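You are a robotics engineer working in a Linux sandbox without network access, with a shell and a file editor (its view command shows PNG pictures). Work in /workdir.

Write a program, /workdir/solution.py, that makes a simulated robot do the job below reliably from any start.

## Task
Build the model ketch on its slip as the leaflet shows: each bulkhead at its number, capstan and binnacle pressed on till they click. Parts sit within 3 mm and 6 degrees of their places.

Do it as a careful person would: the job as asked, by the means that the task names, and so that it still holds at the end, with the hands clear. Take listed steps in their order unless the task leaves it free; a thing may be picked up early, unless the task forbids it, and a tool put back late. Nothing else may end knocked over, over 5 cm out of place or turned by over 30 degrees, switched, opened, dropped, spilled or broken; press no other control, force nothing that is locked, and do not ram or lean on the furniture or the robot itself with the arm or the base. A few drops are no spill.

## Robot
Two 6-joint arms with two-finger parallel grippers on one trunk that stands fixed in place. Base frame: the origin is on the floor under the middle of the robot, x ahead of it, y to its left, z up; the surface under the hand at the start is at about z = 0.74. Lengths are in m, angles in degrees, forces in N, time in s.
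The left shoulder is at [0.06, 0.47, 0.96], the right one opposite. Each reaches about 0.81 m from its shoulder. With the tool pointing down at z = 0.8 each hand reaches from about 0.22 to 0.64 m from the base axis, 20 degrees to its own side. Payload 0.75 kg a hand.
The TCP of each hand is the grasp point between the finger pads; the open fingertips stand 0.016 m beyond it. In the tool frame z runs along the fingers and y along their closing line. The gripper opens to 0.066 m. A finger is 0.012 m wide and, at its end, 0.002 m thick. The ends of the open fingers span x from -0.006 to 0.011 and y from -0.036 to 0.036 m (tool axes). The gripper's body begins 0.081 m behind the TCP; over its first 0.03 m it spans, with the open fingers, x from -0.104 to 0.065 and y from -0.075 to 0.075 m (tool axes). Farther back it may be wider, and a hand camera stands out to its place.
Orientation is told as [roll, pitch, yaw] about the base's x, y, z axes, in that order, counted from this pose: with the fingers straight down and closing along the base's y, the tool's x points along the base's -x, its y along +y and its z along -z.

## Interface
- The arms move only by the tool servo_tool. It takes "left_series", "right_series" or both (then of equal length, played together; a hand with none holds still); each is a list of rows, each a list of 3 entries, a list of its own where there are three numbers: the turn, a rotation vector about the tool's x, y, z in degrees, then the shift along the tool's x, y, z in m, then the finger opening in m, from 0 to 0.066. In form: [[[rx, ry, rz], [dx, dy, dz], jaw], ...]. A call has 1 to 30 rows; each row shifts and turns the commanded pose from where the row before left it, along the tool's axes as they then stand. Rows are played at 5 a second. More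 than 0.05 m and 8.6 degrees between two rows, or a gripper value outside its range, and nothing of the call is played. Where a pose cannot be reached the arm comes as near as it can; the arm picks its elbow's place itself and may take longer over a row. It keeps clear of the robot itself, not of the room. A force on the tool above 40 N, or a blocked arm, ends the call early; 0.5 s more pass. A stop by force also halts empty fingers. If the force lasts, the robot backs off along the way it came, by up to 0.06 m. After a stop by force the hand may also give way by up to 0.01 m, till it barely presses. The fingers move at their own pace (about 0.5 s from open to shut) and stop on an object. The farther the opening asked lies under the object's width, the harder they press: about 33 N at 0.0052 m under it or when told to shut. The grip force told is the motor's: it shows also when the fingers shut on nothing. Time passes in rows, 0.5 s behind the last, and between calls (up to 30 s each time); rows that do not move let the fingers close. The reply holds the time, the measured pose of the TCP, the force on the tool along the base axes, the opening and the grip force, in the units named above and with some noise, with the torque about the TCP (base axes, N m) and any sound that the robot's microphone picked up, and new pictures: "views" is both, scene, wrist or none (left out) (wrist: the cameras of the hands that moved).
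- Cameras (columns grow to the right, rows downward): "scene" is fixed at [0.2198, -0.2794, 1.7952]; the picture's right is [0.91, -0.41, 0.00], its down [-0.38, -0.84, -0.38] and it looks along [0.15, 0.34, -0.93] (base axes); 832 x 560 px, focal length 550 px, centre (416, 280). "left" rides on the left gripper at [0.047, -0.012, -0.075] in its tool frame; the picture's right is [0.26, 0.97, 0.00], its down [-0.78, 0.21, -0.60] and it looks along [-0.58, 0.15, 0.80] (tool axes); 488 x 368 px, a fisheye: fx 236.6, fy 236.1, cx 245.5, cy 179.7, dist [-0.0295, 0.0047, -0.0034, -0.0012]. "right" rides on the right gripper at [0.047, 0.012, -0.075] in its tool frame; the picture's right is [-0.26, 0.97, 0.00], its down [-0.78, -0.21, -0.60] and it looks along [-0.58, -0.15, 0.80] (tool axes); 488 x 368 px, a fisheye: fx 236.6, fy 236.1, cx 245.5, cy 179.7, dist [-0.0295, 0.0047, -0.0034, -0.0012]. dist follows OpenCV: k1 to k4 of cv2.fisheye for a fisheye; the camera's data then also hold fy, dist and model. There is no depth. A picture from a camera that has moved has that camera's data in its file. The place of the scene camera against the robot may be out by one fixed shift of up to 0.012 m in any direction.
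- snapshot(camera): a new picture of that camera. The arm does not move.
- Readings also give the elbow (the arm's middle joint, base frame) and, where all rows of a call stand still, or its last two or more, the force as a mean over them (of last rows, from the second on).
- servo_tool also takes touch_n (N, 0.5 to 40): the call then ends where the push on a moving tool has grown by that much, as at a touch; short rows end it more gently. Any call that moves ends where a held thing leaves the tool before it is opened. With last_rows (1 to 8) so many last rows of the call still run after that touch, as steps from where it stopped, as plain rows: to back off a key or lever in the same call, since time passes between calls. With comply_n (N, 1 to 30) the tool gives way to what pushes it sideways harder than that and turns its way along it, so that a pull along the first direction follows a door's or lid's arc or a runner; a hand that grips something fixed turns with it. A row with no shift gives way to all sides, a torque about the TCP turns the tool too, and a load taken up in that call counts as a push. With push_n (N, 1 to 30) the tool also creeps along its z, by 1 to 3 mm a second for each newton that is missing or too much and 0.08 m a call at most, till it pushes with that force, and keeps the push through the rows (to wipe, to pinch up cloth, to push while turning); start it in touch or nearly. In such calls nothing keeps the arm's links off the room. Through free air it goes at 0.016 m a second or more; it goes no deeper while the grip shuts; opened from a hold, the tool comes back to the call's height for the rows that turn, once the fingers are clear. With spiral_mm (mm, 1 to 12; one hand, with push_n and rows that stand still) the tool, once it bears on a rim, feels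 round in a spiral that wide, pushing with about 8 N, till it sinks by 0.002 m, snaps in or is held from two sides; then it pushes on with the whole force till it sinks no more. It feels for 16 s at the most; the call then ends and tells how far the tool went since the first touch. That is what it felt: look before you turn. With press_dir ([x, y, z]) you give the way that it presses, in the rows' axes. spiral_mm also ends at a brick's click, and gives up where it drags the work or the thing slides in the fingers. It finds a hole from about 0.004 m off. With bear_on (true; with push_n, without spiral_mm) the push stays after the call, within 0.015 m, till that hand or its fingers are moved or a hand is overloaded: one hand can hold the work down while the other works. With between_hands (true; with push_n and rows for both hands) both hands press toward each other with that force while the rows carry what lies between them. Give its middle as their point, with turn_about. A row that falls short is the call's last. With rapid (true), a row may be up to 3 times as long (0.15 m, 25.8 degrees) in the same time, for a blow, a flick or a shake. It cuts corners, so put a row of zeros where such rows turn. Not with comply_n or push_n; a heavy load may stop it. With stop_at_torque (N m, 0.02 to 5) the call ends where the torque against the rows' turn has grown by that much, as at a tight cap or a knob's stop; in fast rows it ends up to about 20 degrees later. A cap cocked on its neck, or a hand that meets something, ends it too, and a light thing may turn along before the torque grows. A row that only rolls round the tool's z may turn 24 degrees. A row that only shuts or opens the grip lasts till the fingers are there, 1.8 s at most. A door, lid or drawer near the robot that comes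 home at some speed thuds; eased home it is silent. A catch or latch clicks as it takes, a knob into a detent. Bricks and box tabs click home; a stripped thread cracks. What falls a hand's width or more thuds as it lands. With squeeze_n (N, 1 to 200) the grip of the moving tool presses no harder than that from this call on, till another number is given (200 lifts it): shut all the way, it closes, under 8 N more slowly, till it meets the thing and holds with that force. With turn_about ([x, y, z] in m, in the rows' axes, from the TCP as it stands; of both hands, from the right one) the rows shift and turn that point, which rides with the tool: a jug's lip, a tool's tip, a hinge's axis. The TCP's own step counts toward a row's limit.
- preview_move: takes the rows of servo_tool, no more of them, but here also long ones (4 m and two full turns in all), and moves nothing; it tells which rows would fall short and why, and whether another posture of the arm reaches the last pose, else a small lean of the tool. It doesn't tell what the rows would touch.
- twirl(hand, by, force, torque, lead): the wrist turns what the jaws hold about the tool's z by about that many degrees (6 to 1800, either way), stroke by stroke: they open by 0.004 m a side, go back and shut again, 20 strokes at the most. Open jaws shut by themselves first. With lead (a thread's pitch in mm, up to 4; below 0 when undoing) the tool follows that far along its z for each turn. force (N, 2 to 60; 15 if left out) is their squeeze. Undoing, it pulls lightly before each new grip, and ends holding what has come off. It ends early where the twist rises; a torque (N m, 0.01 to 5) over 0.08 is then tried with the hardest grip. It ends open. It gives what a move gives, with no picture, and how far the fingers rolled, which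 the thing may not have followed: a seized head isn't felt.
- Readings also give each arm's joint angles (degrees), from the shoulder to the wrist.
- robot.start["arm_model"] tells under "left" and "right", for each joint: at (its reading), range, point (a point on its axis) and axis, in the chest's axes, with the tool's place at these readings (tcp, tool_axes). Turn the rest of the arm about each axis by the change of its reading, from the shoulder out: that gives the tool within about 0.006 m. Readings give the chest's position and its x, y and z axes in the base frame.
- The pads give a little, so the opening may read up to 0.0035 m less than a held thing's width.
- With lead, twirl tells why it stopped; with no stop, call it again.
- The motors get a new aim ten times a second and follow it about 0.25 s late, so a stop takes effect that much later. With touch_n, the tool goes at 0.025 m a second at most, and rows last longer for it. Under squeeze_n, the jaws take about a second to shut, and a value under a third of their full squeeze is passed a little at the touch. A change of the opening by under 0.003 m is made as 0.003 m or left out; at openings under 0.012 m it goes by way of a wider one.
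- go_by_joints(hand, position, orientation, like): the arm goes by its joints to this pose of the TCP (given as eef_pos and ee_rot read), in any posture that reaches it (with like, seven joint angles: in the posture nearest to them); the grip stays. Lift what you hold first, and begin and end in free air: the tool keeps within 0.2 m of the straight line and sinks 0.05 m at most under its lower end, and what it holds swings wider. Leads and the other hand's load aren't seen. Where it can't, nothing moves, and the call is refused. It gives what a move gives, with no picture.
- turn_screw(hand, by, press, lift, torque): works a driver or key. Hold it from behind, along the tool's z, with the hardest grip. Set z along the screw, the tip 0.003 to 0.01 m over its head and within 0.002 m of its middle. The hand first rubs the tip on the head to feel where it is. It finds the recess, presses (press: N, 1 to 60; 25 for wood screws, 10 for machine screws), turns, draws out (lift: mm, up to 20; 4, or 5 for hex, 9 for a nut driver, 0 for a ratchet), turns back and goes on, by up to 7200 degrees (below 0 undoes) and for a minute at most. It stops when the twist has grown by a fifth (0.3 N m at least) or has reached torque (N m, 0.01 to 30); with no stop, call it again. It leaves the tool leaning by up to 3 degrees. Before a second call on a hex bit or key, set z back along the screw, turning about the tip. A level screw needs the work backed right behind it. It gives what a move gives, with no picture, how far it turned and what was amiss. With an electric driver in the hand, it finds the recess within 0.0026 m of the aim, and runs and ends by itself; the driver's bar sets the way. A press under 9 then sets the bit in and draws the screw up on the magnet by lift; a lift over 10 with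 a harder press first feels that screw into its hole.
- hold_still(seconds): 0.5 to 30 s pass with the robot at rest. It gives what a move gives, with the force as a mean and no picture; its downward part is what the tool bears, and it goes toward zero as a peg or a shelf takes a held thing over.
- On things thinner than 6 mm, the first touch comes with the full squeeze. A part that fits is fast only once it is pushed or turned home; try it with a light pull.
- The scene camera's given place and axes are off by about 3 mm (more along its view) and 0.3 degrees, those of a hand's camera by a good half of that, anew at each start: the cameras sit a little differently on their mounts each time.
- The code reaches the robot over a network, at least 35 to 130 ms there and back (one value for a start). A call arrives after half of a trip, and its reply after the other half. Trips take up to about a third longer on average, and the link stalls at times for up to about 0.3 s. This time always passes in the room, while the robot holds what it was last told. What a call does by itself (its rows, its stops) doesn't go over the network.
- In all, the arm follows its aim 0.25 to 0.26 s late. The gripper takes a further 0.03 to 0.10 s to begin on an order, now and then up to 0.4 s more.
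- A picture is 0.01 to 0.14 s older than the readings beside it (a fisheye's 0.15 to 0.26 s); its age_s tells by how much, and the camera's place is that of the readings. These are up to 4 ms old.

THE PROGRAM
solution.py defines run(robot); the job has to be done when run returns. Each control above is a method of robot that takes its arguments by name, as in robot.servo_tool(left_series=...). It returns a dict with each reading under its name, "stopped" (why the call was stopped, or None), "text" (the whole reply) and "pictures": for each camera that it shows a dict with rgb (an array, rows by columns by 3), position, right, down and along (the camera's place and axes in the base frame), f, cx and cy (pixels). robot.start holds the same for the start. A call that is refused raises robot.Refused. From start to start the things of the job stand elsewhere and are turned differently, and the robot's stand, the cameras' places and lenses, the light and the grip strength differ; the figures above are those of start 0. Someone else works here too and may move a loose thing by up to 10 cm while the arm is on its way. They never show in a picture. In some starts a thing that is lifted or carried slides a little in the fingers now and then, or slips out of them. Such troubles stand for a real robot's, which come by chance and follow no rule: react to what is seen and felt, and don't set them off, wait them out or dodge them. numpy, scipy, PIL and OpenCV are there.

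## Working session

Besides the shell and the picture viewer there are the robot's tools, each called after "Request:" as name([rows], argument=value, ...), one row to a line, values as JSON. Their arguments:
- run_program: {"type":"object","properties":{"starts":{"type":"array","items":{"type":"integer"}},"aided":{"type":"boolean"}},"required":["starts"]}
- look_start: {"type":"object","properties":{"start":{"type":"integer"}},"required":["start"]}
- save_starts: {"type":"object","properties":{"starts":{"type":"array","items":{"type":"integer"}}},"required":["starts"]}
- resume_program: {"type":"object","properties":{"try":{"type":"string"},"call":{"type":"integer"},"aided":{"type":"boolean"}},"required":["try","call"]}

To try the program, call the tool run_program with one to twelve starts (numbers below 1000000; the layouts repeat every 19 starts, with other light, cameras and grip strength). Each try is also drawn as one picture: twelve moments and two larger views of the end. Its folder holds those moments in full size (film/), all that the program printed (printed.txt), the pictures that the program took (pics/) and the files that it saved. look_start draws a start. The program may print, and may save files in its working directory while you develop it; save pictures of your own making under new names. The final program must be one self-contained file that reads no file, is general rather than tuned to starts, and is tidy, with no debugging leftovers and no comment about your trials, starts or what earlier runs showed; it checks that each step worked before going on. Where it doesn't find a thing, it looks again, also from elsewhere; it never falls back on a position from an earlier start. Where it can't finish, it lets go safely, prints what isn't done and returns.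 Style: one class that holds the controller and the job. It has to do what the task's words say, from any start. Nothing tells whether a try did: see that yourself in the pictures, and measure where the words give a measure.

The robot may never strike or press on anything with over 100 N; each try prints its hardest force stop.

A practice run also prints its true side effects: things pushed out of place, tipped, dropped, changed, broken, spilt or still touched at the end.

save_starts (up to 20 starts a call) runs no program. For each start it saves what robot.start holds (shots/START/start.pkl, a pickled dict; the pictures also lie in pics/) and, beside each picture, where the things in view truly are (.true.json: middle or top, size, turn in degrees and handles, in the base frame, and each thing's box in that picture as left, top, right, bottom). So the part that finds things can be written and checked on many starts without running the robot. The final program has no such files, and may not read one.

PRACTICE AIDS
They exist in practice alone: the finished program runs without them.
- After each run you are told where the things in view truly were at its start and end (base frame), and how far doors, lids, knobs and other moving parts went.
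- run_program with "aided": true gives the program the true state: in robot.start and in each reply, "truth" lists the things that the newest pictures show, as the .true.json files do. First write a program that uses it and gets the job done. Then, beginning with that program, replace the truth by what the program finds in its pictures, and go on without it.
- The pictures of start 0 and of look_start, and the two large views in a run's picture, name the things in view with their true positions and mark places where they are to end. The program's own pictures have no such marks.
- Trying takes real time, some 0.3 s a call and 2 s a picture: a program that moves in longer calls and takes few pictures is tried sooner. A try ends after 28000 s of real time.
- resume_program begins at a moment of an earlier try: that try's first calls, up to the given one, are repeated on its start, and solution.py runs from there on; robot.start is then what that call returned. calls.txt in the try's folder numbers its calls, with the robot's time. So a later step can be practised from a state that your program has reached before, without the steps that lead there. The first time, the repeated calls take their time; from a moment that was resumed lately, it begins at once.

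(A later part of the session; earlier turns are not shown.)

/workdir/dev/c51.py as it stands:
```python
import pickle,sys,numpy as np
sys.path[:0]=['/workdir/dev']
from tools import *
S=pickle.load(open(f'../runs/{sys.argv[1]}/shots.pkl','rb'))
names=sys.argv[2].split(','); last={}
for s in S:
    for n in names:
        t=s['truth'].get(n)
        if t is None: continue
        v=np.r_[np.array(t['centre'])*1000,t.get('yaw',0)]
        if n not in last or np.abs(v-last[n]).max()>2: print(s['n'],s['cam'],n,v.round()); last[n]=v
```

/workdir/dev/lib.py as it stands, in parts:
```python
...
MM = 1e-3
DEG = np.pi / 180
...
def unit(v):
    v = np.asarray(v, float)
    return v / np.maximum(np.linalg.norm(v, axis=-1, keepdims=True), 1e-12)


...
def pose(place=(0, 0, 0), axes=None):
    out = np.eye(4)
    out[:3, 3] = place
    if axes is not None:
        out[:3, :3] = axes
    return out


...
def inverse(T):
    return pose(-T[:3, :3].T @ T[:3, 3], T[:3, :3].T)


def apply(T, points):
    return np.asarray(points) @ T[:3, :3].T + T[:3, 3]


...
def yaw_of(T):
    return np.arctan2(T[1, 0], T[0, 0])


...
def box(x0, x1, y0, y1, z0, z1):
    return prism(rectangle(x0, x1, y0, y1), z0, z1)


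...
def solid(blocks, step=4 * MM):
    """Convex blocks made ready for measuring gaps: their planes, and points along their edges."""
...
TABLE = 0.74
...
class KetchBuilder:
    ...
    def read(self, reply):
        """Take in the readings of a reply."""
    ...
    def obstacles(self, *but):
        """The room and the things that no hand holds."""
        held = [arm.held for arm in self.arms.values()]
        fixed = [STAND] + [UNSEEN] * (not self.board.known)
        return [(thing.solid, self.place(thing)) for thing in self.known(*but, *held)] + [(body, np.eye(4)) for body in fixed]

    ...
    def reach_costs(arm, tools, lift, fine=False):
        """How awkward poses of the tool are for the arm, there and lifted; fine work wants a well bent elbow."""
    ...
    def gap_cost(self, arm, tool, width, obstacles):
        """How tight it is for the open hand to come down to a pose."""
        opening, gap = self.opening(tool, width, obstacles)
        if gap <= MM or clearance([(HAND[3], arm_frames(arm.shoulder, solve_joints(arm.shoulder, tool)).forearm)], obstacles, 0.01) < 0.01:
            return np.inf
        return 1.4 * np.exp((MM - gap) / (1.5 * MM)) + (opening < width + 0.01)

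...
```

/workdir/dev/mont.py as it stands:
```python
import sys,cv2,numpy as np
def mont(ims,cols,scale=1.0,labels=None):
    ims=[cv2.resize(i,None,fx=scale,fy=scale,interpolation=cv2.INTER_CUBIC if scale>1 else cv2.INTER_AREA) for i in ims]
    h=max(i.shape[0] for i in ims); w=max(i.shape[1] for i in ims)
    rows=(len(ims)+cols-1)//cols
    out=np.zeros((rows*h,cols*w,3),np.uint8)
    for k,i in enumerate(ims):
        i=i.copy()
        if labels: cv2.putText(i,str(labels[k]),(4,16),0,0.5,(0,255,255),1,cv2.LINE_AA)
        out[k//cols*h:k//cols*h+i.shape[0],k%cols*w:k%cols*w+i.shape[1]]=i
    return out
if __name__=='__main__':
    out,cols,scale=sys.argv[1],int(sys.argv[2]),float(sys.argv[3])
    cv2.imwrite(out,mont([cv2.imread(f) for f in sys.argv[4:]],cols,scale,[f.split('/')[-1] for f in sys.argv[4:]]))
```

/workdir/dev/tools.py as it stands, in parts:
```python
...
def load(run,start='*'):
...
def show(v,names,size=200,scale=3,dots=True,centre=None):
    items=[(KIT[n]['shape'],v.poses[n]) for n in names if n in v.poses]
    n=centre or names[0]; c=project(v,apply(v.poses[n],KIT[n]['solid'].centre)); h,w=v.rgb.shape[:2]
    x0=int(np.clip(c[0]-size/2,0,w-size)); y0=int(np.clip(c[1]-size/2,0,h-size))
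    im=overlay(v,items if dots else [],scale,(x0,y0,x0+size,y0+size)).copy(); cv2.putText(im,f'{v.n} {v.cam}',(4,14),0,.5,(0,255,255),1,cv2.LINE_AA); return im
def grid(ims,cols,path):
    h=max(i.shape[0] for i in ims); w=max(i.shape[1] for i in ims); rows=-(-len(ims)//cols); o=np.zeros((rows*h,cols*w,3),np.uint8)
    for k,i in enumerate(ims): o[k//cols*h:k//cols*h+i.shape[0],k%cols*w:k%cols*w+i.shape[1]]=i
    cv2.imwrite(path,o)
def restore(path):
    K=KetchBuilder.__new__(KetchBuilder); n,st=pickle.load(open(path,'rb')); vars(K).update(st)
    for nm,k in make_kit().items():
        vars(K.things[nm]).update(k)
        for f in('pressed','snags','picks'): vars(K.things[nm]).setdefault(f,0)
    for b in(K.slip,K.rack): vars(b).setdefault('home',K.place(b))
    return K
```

View /workdir/v/a.png

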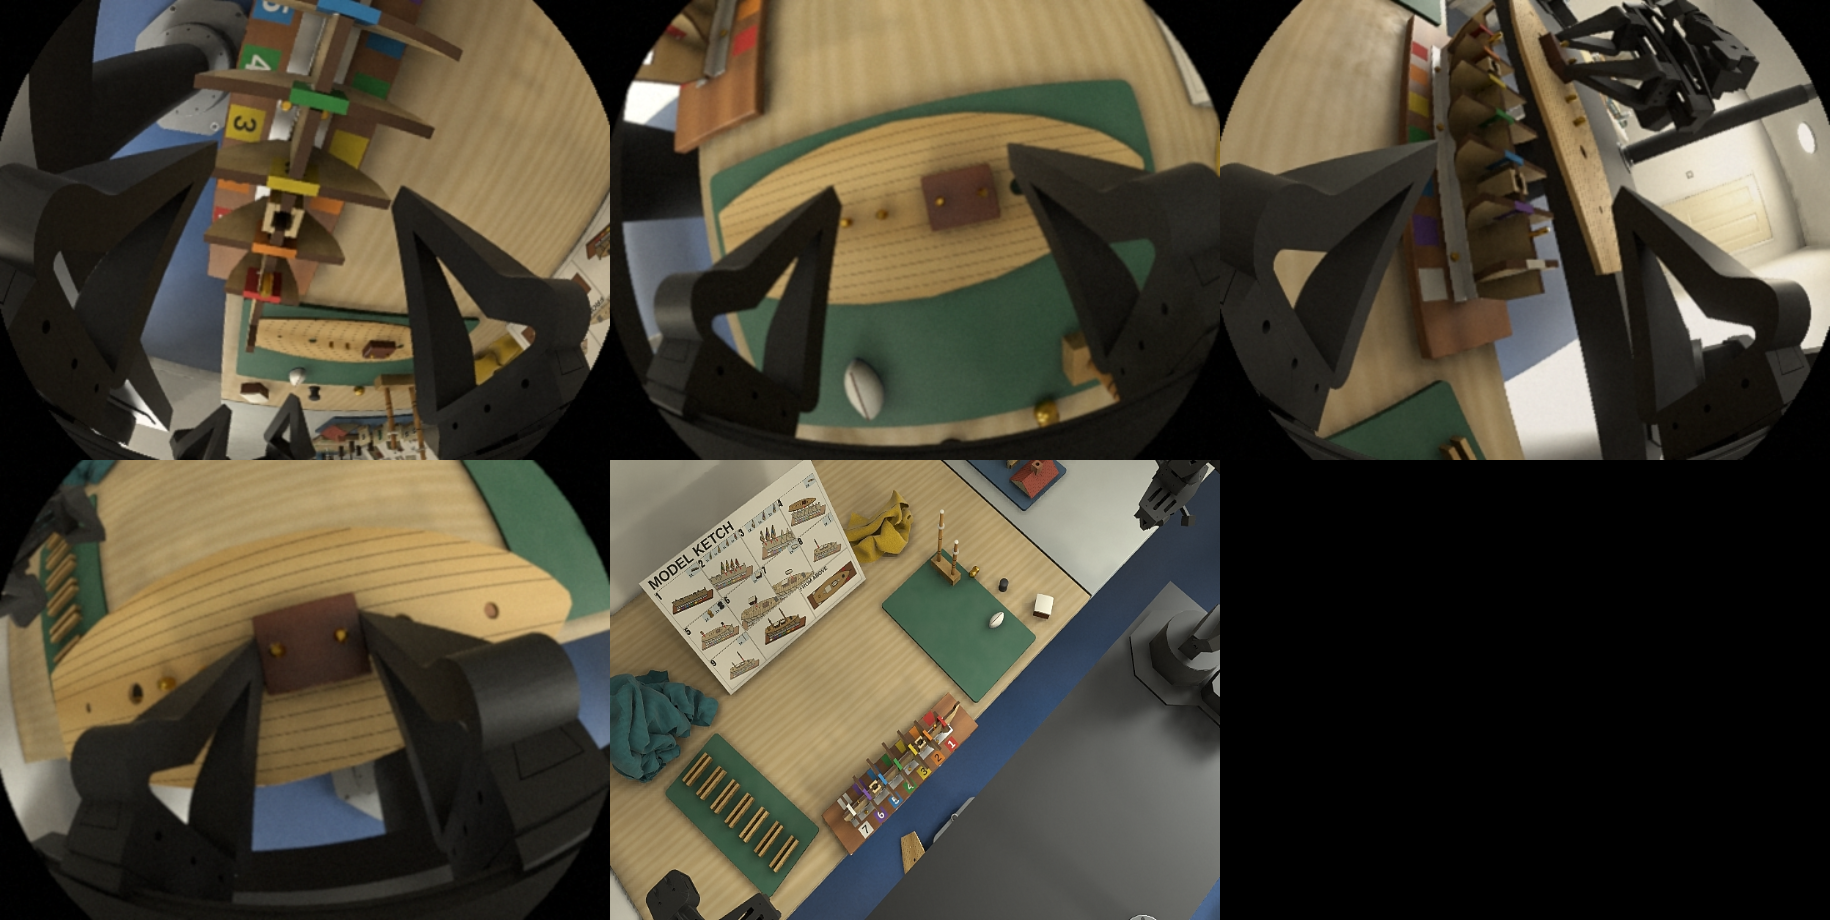

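```bash
cd /workdir && for f in $(grep -l "left the tool" runs/0[23]*/log.txt); do echo "$f: $(grep -B1 'REPLY.*left the tool' $f | grep -v '^--' | cut -c1-75 | tr '\n' '|')"; done | cut -c1-330; ls -d runs/02[5-9]_* runs/03[0-6]_* | cut -d_ -f1 | uniq -c | tr '\n' ' '; echo; awk -F'[][]' '$2>=652 && $2<=703' runs/036_start228/steps.txt | cut -c1-150 | grep -v 'travel\|look arr' | head -70; cd dev; python3 c51.py 036_start228 dinghy
```

```text
runs/025_start14/log.txt: [443] plan_carry dinghy -> [[right 1 14] 0.85] 0.4s|[469] REPLY servo_tool stopped in row 1 (right hand): the held thing left t|
runs/027_start4/log.txt: [233] plan_carry dinghy -> [[right 1 14] 0.92] 0.4s|[245] REPLY servo_tool stopped in row 25 (right hand): the held thing left |
runs/031_start1/log.txt: [710] plan_carry dinghy -> [[right 1 11] 1.15] 0.1s|[720] REPLY servo_tool stopped in row 4 (right hand): the held thing left t|
runs/031_start3/log.txt: [664] plan_carry dinghy -> [[right 1 14] 0.93] 0.3s|[675] REPLY servo_tool stopped in row 4 (right hand): the held thing left t|[686] plan_carry dinghy -> [[right 1 11] 1.16] 0.4s|[696] REPLY servo_tool stopped in row 4 (right hand): the held thing left t|
runs/031_start6/log.txt: [653] plan_carry dinghy -> [[right 0 11] 1.09] 0.4s|[664] REPLY servo_tool stopped in row 3 (right hand): the held thing left t|[675] plan_carry dinghy -> [[right 0 8] 1.27] 0.5s|[685] REPLY servo_tool stopped in row 4 (right hand): the held thing left t|
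runs/033_start100/log.txt: [527] plan_pick dinghy -> [[right 1 1 (0.000 0.000 0.000 y0 t0)] 0.38] 0.3s|[537] REPLY servo_tool stopped in row 3 (right hand): the held thing left t|
runs/033_start101/log.txt: [376] plan_carry binnacle -> [[right 0 29] 3.51] 2.9s|[388] REPLY servo_tool stopped in row 6 (right hand): the held thing left t|
runs/033_start104/log.txt: [429] plan_carry short mast -> [[left 0 27] 5.17] 6.2s|[441] REPLY servo_tool stopped in row 7 (left hand): the held thing left th|
runs/033_start107/log.txt: [449] plan_carry dinghy -> [[left 0 53] 3.74] 1.4s|[460] REPLY servo_tool stopped in row 4 (left hand): the held thing left th|
runs/036_start222/log.txt: [447] put_down right deck (0.482 -0.155 0.748 y-90 t0)|[448] REPLY servo_tool stopped in row 6 (right hand): the held thing left t|
      4 runs/025       1 runs/026       5 runs/027       1 runs/028       6 runs/029       4 runs/030       8 runs/031       9 runs/032       8 runs/033      12 runs/034      12 runs/036 
[652]    see left slip 0.66/156 ok 0.4mm 0.2deg
[652]    see left deck 0.78/229 ok 0.1mm 0.1deg
[652]    see right slip 0.77/19 ok 0.3mm 0.1deg
[652]    see right deck 0.82/197 ok 0.5mm 0.1deg
[652]    see left cabin 0.76/159 ok 0.1mm 0.3deg
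[652]    see right cabin 0.94/93 ok 0.2mm 0.2deg
[652] MOUNTED cabin [-0.1 -0.1 -0.1] [-0.  -0.2  0.2] sim 1388 cpu 188
[652] == checkpoint dinghy
[652] plan_carry dinghy -> [None inf] 0.1s
[652] plan_pick dinghy -> [[right 0 94 (0.002 -0.005 0.002 y7 t27)] 9.39] 1.9s
[652] take right dinghy 0 94 (0.002 -0.005 0.002 y7 t27)
[656]    see right board 0.69/76 ok 2.5mm 0.5deg
[656]    see right dinghy 0.84/156 ok 1.0mm 1.5deg
[658]       step [-1.4 -1.1  9.7] [-0.1  0.5 -0.2] lag -0.9 F [-14.8, -9.6, 3.7] w 61.8
[659]       step [-1.6 -0.2  4.8] [-0.1  0.6 -0.2] lag -1.8 F [-19.0, -12.2, 4.5] w 61.8
[660]       step [-0.3  0.7  1.1] [-0.1  0.5 -0.1] lag -1.4 F [-20.5, -12.8, 3.9] w 61.8
[661]       step [ 0.1  1.1 -0.8] [ 0.   0.4 -0.1] lag -1.8 F [-7.6, -4.3, 3.3] w 61.8
[662] TROUBLE RuntimeError('the fingers missed the dinghy')
[662] recover
[662] withdraw right
[664] overview
[668] examine rec dinghy rec (0.647 -0.271 0.766 y-9 t0)
[671]    see right board 0.76/180 ok 0.8mm 0.1deg
[675]    see right board 0.80/183 ok 0.9mm 0.1deg
[675]    see right dinghy 0.83/123 ok 0.2mm 0.2deg
[675] found dinghy (0.657 -0.272 0.742 y168 t1) [1.5 8.1 1.8] 5s
[675] plan_carry dinghy -> [None inf] 0.5s
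[675] plan_pick dinghy -> [[right 0 80 (0.003 -0.003 -0.000 y16 t19)] 6.84] 3.8s
[675] take right dinghy 0 80 (0.003 -0.003 -0.000 y16 t19)
[677]    see right board 0.85/30 ok 0.5mm 0.1deg
[677]    see right dinghy 0.94/138 ok 2.5mm 0.1deg
[679]       step [ 0.6 -0.3 13.4] [ 0.6 -0.2 -0.3] lag -0.5 F [-9.4, -4.5, 3.7] w 38.9
[680]       step [ 0.7 -0.3  9.8] [ 0.7 -0.3 -0.3] lag -0.1 F [-6.3, -3.2, 4.1] w 38.9
[681]       step [ 0.2 -0.7  6.1] [ 0.7 -0.3 -0.2] lag 0.2 F [-6.6, -3.4, 3.9] w 38.9
[682]       step [-0.3 -1.   1.5] [ 0.7 -0.3 -0.5] lag -0.4 F [-4.3, -2.4, 4.1] w 38.9
[683]       step [-1.  -1.6 -2.1] [ 0.5  0.  -0.5] lag -2.1 F [-12.9, -8.0, 4.9] w 38.9
[684] TROUBLE RuntimeError('the fingers missed the dinghy')
[684] recover
[684] withdraw right
[686] overview
[689] examine rec dinghy rec (0.671 -0.297 0.766 y-50 t0)
[692]    see right board 0.82/54 ok 0.7mm 0.1deg
[695]    see right board 0.83/132 ok 0.7mm 0.1deg
[695]    see right dinghy 0.76/59 ok 0.4mm 0.3deg
[695] found dinghy (0.682 -0.298 0.742 y-49 t6) [2.6 8.8 2.2] 6s
[695] plan_carry dinghy -> [None inf] 0.2s
[695] plan_pick dinghy -> [None inf] 2.0s
[695] TROUBLE LookupError('no way to take the dinghy')
[695] recover
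[695] overview
[698] examine rec dinghy rec (0.671 -0.297 0.766 y-49 t0)
[700]    see right board 0.85/58 ok 0.3mm 0.1deg
[703]    see right board 0.83/132 ok 0.7mm 0.1deg
[703]    see right dinghy 0.72/61 ok 0.3mm 0.4deg
[703] found dinghy (0.682 -0.298 0.742 y-49 t7) [2.2 8.9 1.9] 6s
[703] plan_carry dinghy -> [None inf] 0.2s
[703] plan_pick dinghy -> [None inf] 1.9s
[703] TROUBLE LookupError('no way to take the dinghy')
[703] FAILED dinghy [ 361.2 -368.7 -101.7] [-1.6 -6.7 38. ] sim 1583 cpu 222
[703] home slip [-230.9  -14.3   -0.1] [-0.9  3.5  0. ]
[703] plan_tow (0.551 0.103 0.740 y-87 t0) -> [left (-0.160 0.000 0.055 y-0 t42) arr] 0.2s
5 scene dinghy [ 629. -266.  753.  -90.]
668 scene dinghy [ 655. -280.  748.  -12.]
689 scene dinghy [ 679. -307.  748.  -46.]
```

```bash
cd /workdir && python3 - <<'E'
import json,glob,pickle,os,sys
sys.path.insert(0,'dev')
from tools import *
rows={}
for d in glob.glob('shots/*'):
    s=int(d.split('/')[1]); T={}
    for f in glob.glob(d+'/pics/*.true.json'):
        j=json.load(open(f)); j=j if isinstance(j,list) else j.get('things',j)
        for t in j: T[t['name']]=t
    rows[s]=T
for d in glob.glob('runs/036_start*/shots.pkl'):
    s=int(d.split('start')[1].split('/')[0]); v=pickle.load(open(d,'rb'))[0]; rows[s]={t['name']:t for t in v['truth'].values()}
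for L in range(19):
    for s in sorted(rows):
        if s%19==L:
            T=rows[s]; print(L,s,*['%s %s'%(n[-6:],'(%d %d %d y%d t%d)'%(*[1000*x for x in T[n]['centre']],T[n]['yaw'],T[n].get('tilt',0)) if n in T else '-') for n in('ship cabin','dinghy','capstan','binnacle')]) if L in(0,1,2,5,6,13,18) else 0
E
```

```text
0 0  cabin (274 -288 758 y-47 t11) dinghy (629 -266 753 y-90 t25) apstan (437 -324 761 y-90 t0) nnacle (485 -292 764 y-90 t0)
0 19  cabin (274 -288 758 y-47 t11) dinghy (629 -266 753 y-90 t25) apstan (437 -324 761 y-90 t0) nnacle (485 -292 764 y-90 t0)
0 38  cabin (274 -288 758 y-47 t11) dinghy (629 -266 753 y-90 t25) apstan (437 -324 761 y-90 t0) nnacle (485 -292 764 y-90 t0)
0 209  cabin (274 -288 758 y-47 t11) dinghy (629 -266 753 y-90 t25) apstan (437 -324 761 y-90 t0) nnacle (485 -292 764 y-90 t0)
0 228  cabin (274 -288 758 y-47 t11) dinghy (629 -266 753 y-90 t25) apstan (437 -324 761 y-90 t0) nnacle (485 -292 764 y-90 t0)
1 1  cabin (302 -358 761 y-25 t0) dinghy (446 -352 756 y64 t0) apstan (499 -365 761 y-122 t0) nnacle (580 -397 753 y-92 t125)
1 20  cabin (302 -358 761 y-25 t0) dinghy - apstan (499 -365 761 y-122 t0) nnacle (580 -397 753 y-92 t125)
1 210  cabin (302 -358 761 y-25 t0) dinghy (446 -352 756 y64 t0) apstan (499 -365 761 y-122 t0) nnacle (580 -397 753 y-92 t125)
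2 2  cabin (385 -372 761 y-160 t0) dinghy (310 -410 753 y-167 t23) apstan (452 -433 751 y-5 t90) nnacle (516 -413 749 y-15 t90)
2 21  cabin (385 -372 761 y-160 t0) dinghy (310 -410 753 y-167 t23) apstan (452 -433 751 y-5 t90) nnacle (516 -413 749 y-15 t90)
2 211  cabin (385 -372 761 y-160 t0) dinghy (310 -410 753 y-167 t23) apstan (452 -433 751 y-5 t90) nnacle (516 -413 749 y-15 t90)
5 5  cabin (377 -309 758 y157 t12) dinghy (487 -298 756 y-91 t0) apstan (557 -369 751 y1 t90) nnacle (608 -351 753 y-79 t126)
5 24  cabin (377 -309 758 y157 t12) dinghy (487 -298 756 y-91 t0) apstan (557 -369 751 y1 t90) nnacle (608 -351 753 y-79 t126)
5 43  cabin (377 -309 758 y157 t12) dinghy (487 -298 756 y-91 t0) apstan (557 -369 751 y1 t90) nnacle (608 -351 753 y-79 t126)
5 62  cabin (377 -309 758 y157 t12) dinghy (487 -298 756 y-91 t0) apstan (557 -369 751 y1 t90) nnacle (608 -351 753 y-79 t126)
5 100  cabin (377 -309 758 y157 t12) dinghy (487 -298 756 y-91 t0) apstan (557 -369 751 y1 t90) nnacle (608 -351 753 y-79 t126)
5 214  cabin (377 -309 758 y157 t12) dinghy (487 -298 756 y-91 t0) apstan (557 -369 751 y1 t90) nnacle (608 -351 753 y-79 t126)
6 6  cabin (277 -394 759 y-50 t14) dinghy (382 -410 755 y-72 t20) apstan (433 -380 761 y-91 t0) nnacle (605 -414 753 y-61 t126)
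6 101  cabin (277 -394 759 y-50 t14) dinghy (382 -410 755 y-72 t20) apstan (433 -380 761 y-91 t0) nnacle (605 -414 753 y-61 t126)
6 215  cabin (277 -394 759 y-50 t14) dinghy (382 -409 755 y-72 t20) apstan (433 -380 761 y-91 t0) nnacle (605 -414 753 y-61 t126)
13 13  cabin (339 -338 758 y85 t14) dinghy (415 -279 756 y-89 t0) apstan (465 -358 753 y-77 t0) nnacle (540 -325 755 y-74 t65)
13 203  cabin (339 -338 758 y85 t14) dinghy (415 -279 756 y-89 t0) apstan (465 -358 753 y-77 t0) nnacle (539 -325 755 y-74 t65)
13 222  cabin (339 -338 758 y85 t14) dinghy (415 -279 756 y-89 t0) apstan (465 -358 753 y-77 t0) nnacle (540 -325 755 y-74 t65)
18 18  cabin (259 -391 761 y-82 t0) dinghy (294 -328 756 y-144 t0) apstan (396 -362 761 y-173 t0) nnacle (581 -333 749 y-124 t90)
18 208  cabin (259 -391 761 y-82 t0) dinghy (294 -328 756 y-144 t0) apstan (396 -362 761 y-173 t0) nnacle (581 -333 749 y-124 t90)
```

```bash
cd /workdir && grep -h -A3 'plan_pick' runs/03[0-26]_*/log.txt | grep -E 'plan_pick|TROUBLE' | cut -c1-120 | head -30; grep -l plan_pick runs/03[0-26]_*/log.txt | tr '\n' ' '; grep -A8 'checkpoint dinghy' runs/031_start0/log.txt | cut -c1-160; cd dev; python3 - <<'E'
from tools import *
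V=load(36,228); vs=[v for v in V if v.n in(656,671,675,677,692,695)]
grid([show(v,['dinghy'],200,2.5,False) for v in vs],3,'../v/a.png')
E
```

```text
[412] plan_pick deck -> [[right 0 41 (0.000 0.000 0.000 y0 t0)] 0.57] 0.2s
[537] plan_pick binnacle -> [[right 0 50 (0.000 0.000 0.000 y0 t0)] 1.52] 0.3s
[484] plan_pick binnacle -> [[right 1 89 (0.000 0.000 0.000 y0 t0)] 1.81] 0.2s
[550] plan_pick binnacle -> [[right 0 85 (0.002 0.002 -0.002 y-15 t11)] 3.95] 2.5s
[582] plan_pick binnacle -> [[right 0 83 (0.000 0.000 0.000 y0 t0)] 1.21] 0.2s
[570] plan_pick binnacle -> [[right 9 69 (0.000 0.000 0.000 y0 t0)] 1.09] 0.1s
[633] plan_pick dinghy -> [[right 0 68 (0.002 -0.005 0.002 y7 t27)] 6.93] 1.8s
[642] TROUBLE RuntimeError('the fingers missed the dinghy')
[568] plan_pick binnacle -> [[right 1 8 (0.001 0.001 -0.002 y10 t9)] 3.75] 4.7s
[573] plan_pick binnacle -> [[right 0 81 (0.000 0.000 0.000 y0 t0)] 2.34] 0.3s
[571] plan_pick binnacle -> [[right 8 69 (0.000 0.000 0.000 y0 t0)] 2.22] 0.2s
[510] plan_pick deck -> [[right 0 27 (0.000 0.000 0.000 y0 t0)] 0.85] 0.1s
[648] plan_pick binnacle -> [[right 9 69 (0.000 0.000 0.000 y0 t0)] 1.11] 0.1s
[523] plan_pick binnacle -> [[right 8 72 (0.000 0.000 0.000 y0 t0)] 1.04] 0.1s
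[561] plan_pick binnacle -> [[right 8 69 (0.000 0.000 0.000 y0 t0)] 1.78] 0.3s
[605] plan_pick binnacle -> [[right 8 67 (0.000 0.000 0.000 y0 t0)] 0.93] 0.2s
[513] plan_pick binnacle -> [[right 8 73 (0.000 0.000 0.000 y0 t0)] 1.70] 0.2s
[529] plan_pick binnacle -> [[right 0 83 (0.000 0.000 0.000 y0 t0)] 0.65] 0.3s
[566] plan_pick binnacle -> [[right 2 89 (0.000 0.000 0.000 y0 t0)] 1.03] 0.2s
[562] plan_pick binnacle -> [[right 9 71 (0.000 0.000 0.000 y0 t0)] 1.11] 0.2s
[608] plan_pick binnacle -> [[right 8 69 (0.000 0.000 0.000 y0 t0)] 0.79] 0.2s
[610] TROUBLE RuntimeError('the binnacle is not where it was')
[521] plan_pick binnacle -> [[right 7 71 (0.000 0.000 0.000 y0 t0)] 1.54] 0.3s
[546] plan_pick binnacle -> [[right 0 83 (0.000 0.000 0.000 y0 t0)] 0.49] 0.3s
[544] plan_pick binnacle -> [[right 15 85 (0.000 0.000 0.000 y0 t0)] 1.58] 0.3s
[691] plan_pick binnacle -> [[right 0 81 (0.000 0.000 0.000 y0 t0)] 0.84] 0.2s
[560] plan_pick binnacle -> [[right 8 72 (0.000 0.000 0.000 y0 t0)] 1.54] 0.4s
[567] plan_pick binnacle -> [[right 0 87 (0.000 0.000 0.000 y0 t0)] 1.28] 0.2s
[553] plan_pick binnacle -> [[right 0 83 (0.000 0.000 0.000 y0 t0)] 0.54] 0.3s
[471] plan_pick deck -> [[right 0 27 (0.000 0.000 0.000 y0 t0)] 0.86] 0.2s
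runs/030_start13/log.txt runs/030_start18/log.txt runs/030_start2/log.txt runs/030_start5/log.txt runs/031_start0/log.txt runs/031_start1/log.txt runs/031_start3/log.txt runs/031_start4/log.txt runs/031_start5/log.txt runs/031_start6/log.txt runs/031_start7/log.txt runs/031_start8/log.txt runs/032_start1/log.txt runs/032_start10/log.txt runs/032_start11/log.txt runs/032_start12/log.txt runs/032_start14/log.txt runs/032_start15/log.txt runs/032_start16/log.txt runs/032_start17/log.txt runs/032_start9/log.txt runs/036_start210/log.txt runs/036_start211/log.txt runs/036_start212/log.txt runs/036_start214/log.txt runs/036_start215/log.txt runs/036_start217/log.txt runs/036_start219/log.txt runs/036_start225/log.txt runs/036_start228/log.txt [633] == checkpoint dinghy
[633] plan_carry dinghy -> [None inf] 0.1s
[633] plan_stand slip list -> None 0.2s
[633] plan_carry dinghy -> [None inf] 0.1s
[633] plan_pick dinghy -> [[right 0 68 (0.002 -0.005 0.002 y7 t27)] 6.93] 1.8s
[642] TROUBLE RuntimeError('the fingers missed the dinghy')
[648] examine rec dinghy rec (0.645 -0.267 0.766 y154 t0)
[654] found dinghy (0.655 -0.269 0.742 y145 t4) [3.2 8.4 1.5] 4s
[654] plan_carry dinghy -> [[right 0 26] 4.35] 0.3s
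```

View /workdir/v/a.png

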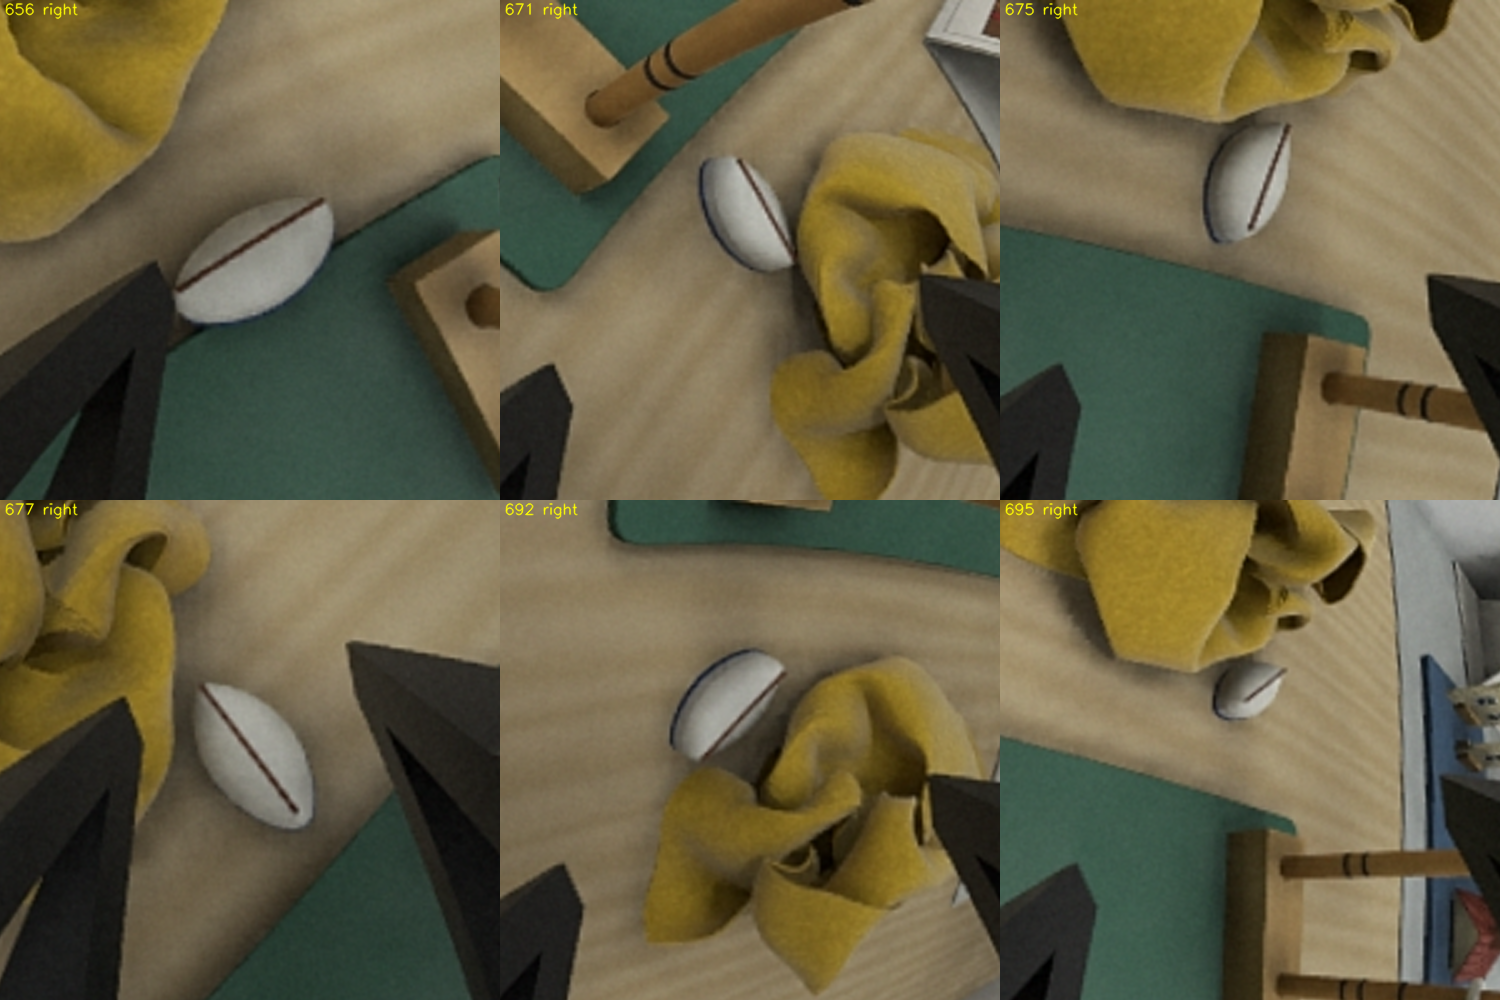

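```bash
cd /workdir/dev && cat > c63.py <<'E'
from tools import *
K=restore('../runs/036_start228/cp_dinghy.pkl'); p=K.things['dinghy']; arm=K.arms['right']
V=load(36,228); states=[[v for v in V if v.n==n][0].poses['dinghy'] for n in(656,675,695)]
S=solid(p.shape.blocks[:1])
PADPTS=np.array([(x,0,z) for z,xs in((16,(-3,1.5,6)),(12,(-4,1.5,7)),(6,(-6,1.5,8)),(0,(-8,1.5,9))) for x in xs])*MM
def contacts(T):
    """T: tool in part frame"""
    o=apply(T,PADPTS); d=T[:3,1]
    sl=S.normals@d; h=o@S.normals.T+S.offsets
    t=-h/np.where(np.abs(sl)<1e-9,1e-9,sl)
    lo=np.where(sl<0,t,-np.inf); hi=np.where(sl>0,t,np.inf)
    a,b=lo.max(1),hi.min(1); ok=a<b
    if not ok.any(): return None
    i,j=np.argmin(np.where(ok,a,np.inf)),np.argmax(np.where(ok,b,-np.inf))
    return o[i]+a[i]*d,o[j]+b[j]*d,S.normals[lo[i].argmax()],S.normals[hi[j].argmin()],a[i],b[j]
rng=np.random.default_rng(0)
for at in states:
    print('state',at[:3,3],at[:3,2],yaw_of(at)/DEG)
    N=300000
    R=Rotation.random(N,rng).as_matrix(); R=R[(R[:,2,2]<-.4)&(np.abs(R[:,2,1])<.6)]; N=len(R)
    T=np.tile(np.eye(4),(N,1,1)); T[:,:3,:3]=R
    T[:,:3,3]=apply(at,np.c_[rng.uniform(-8,8,N),rng.uniform(-2,2,N),rng.uniform(0,7,N)]*MM)-R[:,:,2]*rng.uniform(8,17,(N,1))*MM
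    rc=K.reach_costs(arm,T,0.04); ok=np.isfinite(rc); T,rc=T[ok],rc[ok]; print(' reachable',len(T),'of',N)
    obs=K.obstacles(p)+[(p.solid,at)]; out=[]
    for t,r in zip(T,rc):
        c=contacts(inverse(at)@t)
        if c is None: continue
        l=unit(c[1]-c[0]); ang=np.arccos(min(-c[2]@l,c[3]@l))/DEG
        if ang<32: out.append((ang,r,t@pose(Y*(c[4]+c[5])/2),c[5]-c[4]))
    print(' sound',len(out)); good=[]
    for ang,r,t,w in sorted(out,key=lambda o:o[0])[:2500]:
        g=K.gap_cost(arm,t,w,obs)
        if np.isfinite(g): good.append((ang,r,g,w/MM,np.arccos(-t[2,2])/DEG,np.arctan2(t[1,2],t[0,2])/DEG,np.arcsin(t[2,1])/DEG,np.arccos(abs(t[:3,1]@at[:3,0]))/DEG))
    print(' free',len(good)); print(' ang reach gap width tilt azim roll off-axis'); print(np.array(good)[:6].round(1))
E
time python3 c63.py
```

```text
state [ 0.628 -0.259  0.748] [ 0.564 -0.019  0.826] -89.34528112562535
 reachable 21742 of 64571
 sound 2928
 free 0
 ang reach gap width tilt azim roll off-axis
[]
state [ 0.657 -0.272  0.742] [-0.008  0.012  1.   ] 168.4323504093491
 reachable 17525 of 64824
 sound 6148
 free 0
 ang reach gap width tilt azim roll off-axis
[]
state [ 0.682 -0.298  0.742] [-0.106 -0.005  0.994] -48.558145666544775
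 reachable 14298 of 64451
 sound 4617
 free 0
 ang reach gap width tilt azim roll off-axis
[]
real	0m11.104s
user	0m11.112s
sys	0m0.340s
```

```bash
cd /workdir/dev && python3 - <<'E'
s=open('c63.py').read()
s=s.replace("N=300000","N=600000").replace("for ang,r,t,w in sorted(out,key=lambda o:o[0])[:2500]:","""low=lambda t,w:min(apply(t,[(x,y*(w/2+.004),.0175) for x in(-.004,.007) for y in(-1,1)])[:,2])
    out=[o for o in out if low(o[2],o[3])>TABLE+.001]; print(' above table',len(out))
    for ang,r,t,w in sorted(out,key=lambda o:o[0])[:2500]:""").replace("ang<32","ang<40")
s=s.replace("obs=K.obstacles(p)+","obs=K.obstacles(p,K.bench)+[(solid(box(-900,900,-900,900,-50,0).blocks),pose(Z*TABLE))]+")
open('c63.py','w').write(s)
E
time python3 c63.py
```

```text
state [ 0.628 -0.259  0.748] [ 0.564 -0.019  0.826] -89.34528112562535
 reachable 43492 of 129316
 sound 14074
 above table 5147
 free 0
 ang reach gap width tilt azim roll off-axis
[]
state [ 0.657 -0.272  0.742] [-0.008  0.012  1.   ] 168.4323504093491
 reachable 34746 of 129030
 sound 20495
 above table 741
 free 1
 ang reach gap width tilt azim roll off-axis
[[ 33.7   1.4   2.   28.1  40.5 -37.7  -0.4  63.4]]
state [ 0.682 -0.298  0.742] [-0.106 -0.005  0.994] -48.558145666544775
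 reachable 28824 of 129548
 sound 17442
 above table 579
 free 2
 ang reach gap width tilt azim roll off-axis
[[32.4  2.   2.  41.1 44.7 71.1  0.3 30.1]
 [36.4  1.4  1.9 39.1 43.3 65.9  6.4 31.4]]
real	0m14.608s
user	0m14.411s
sys	0m0.534s
```

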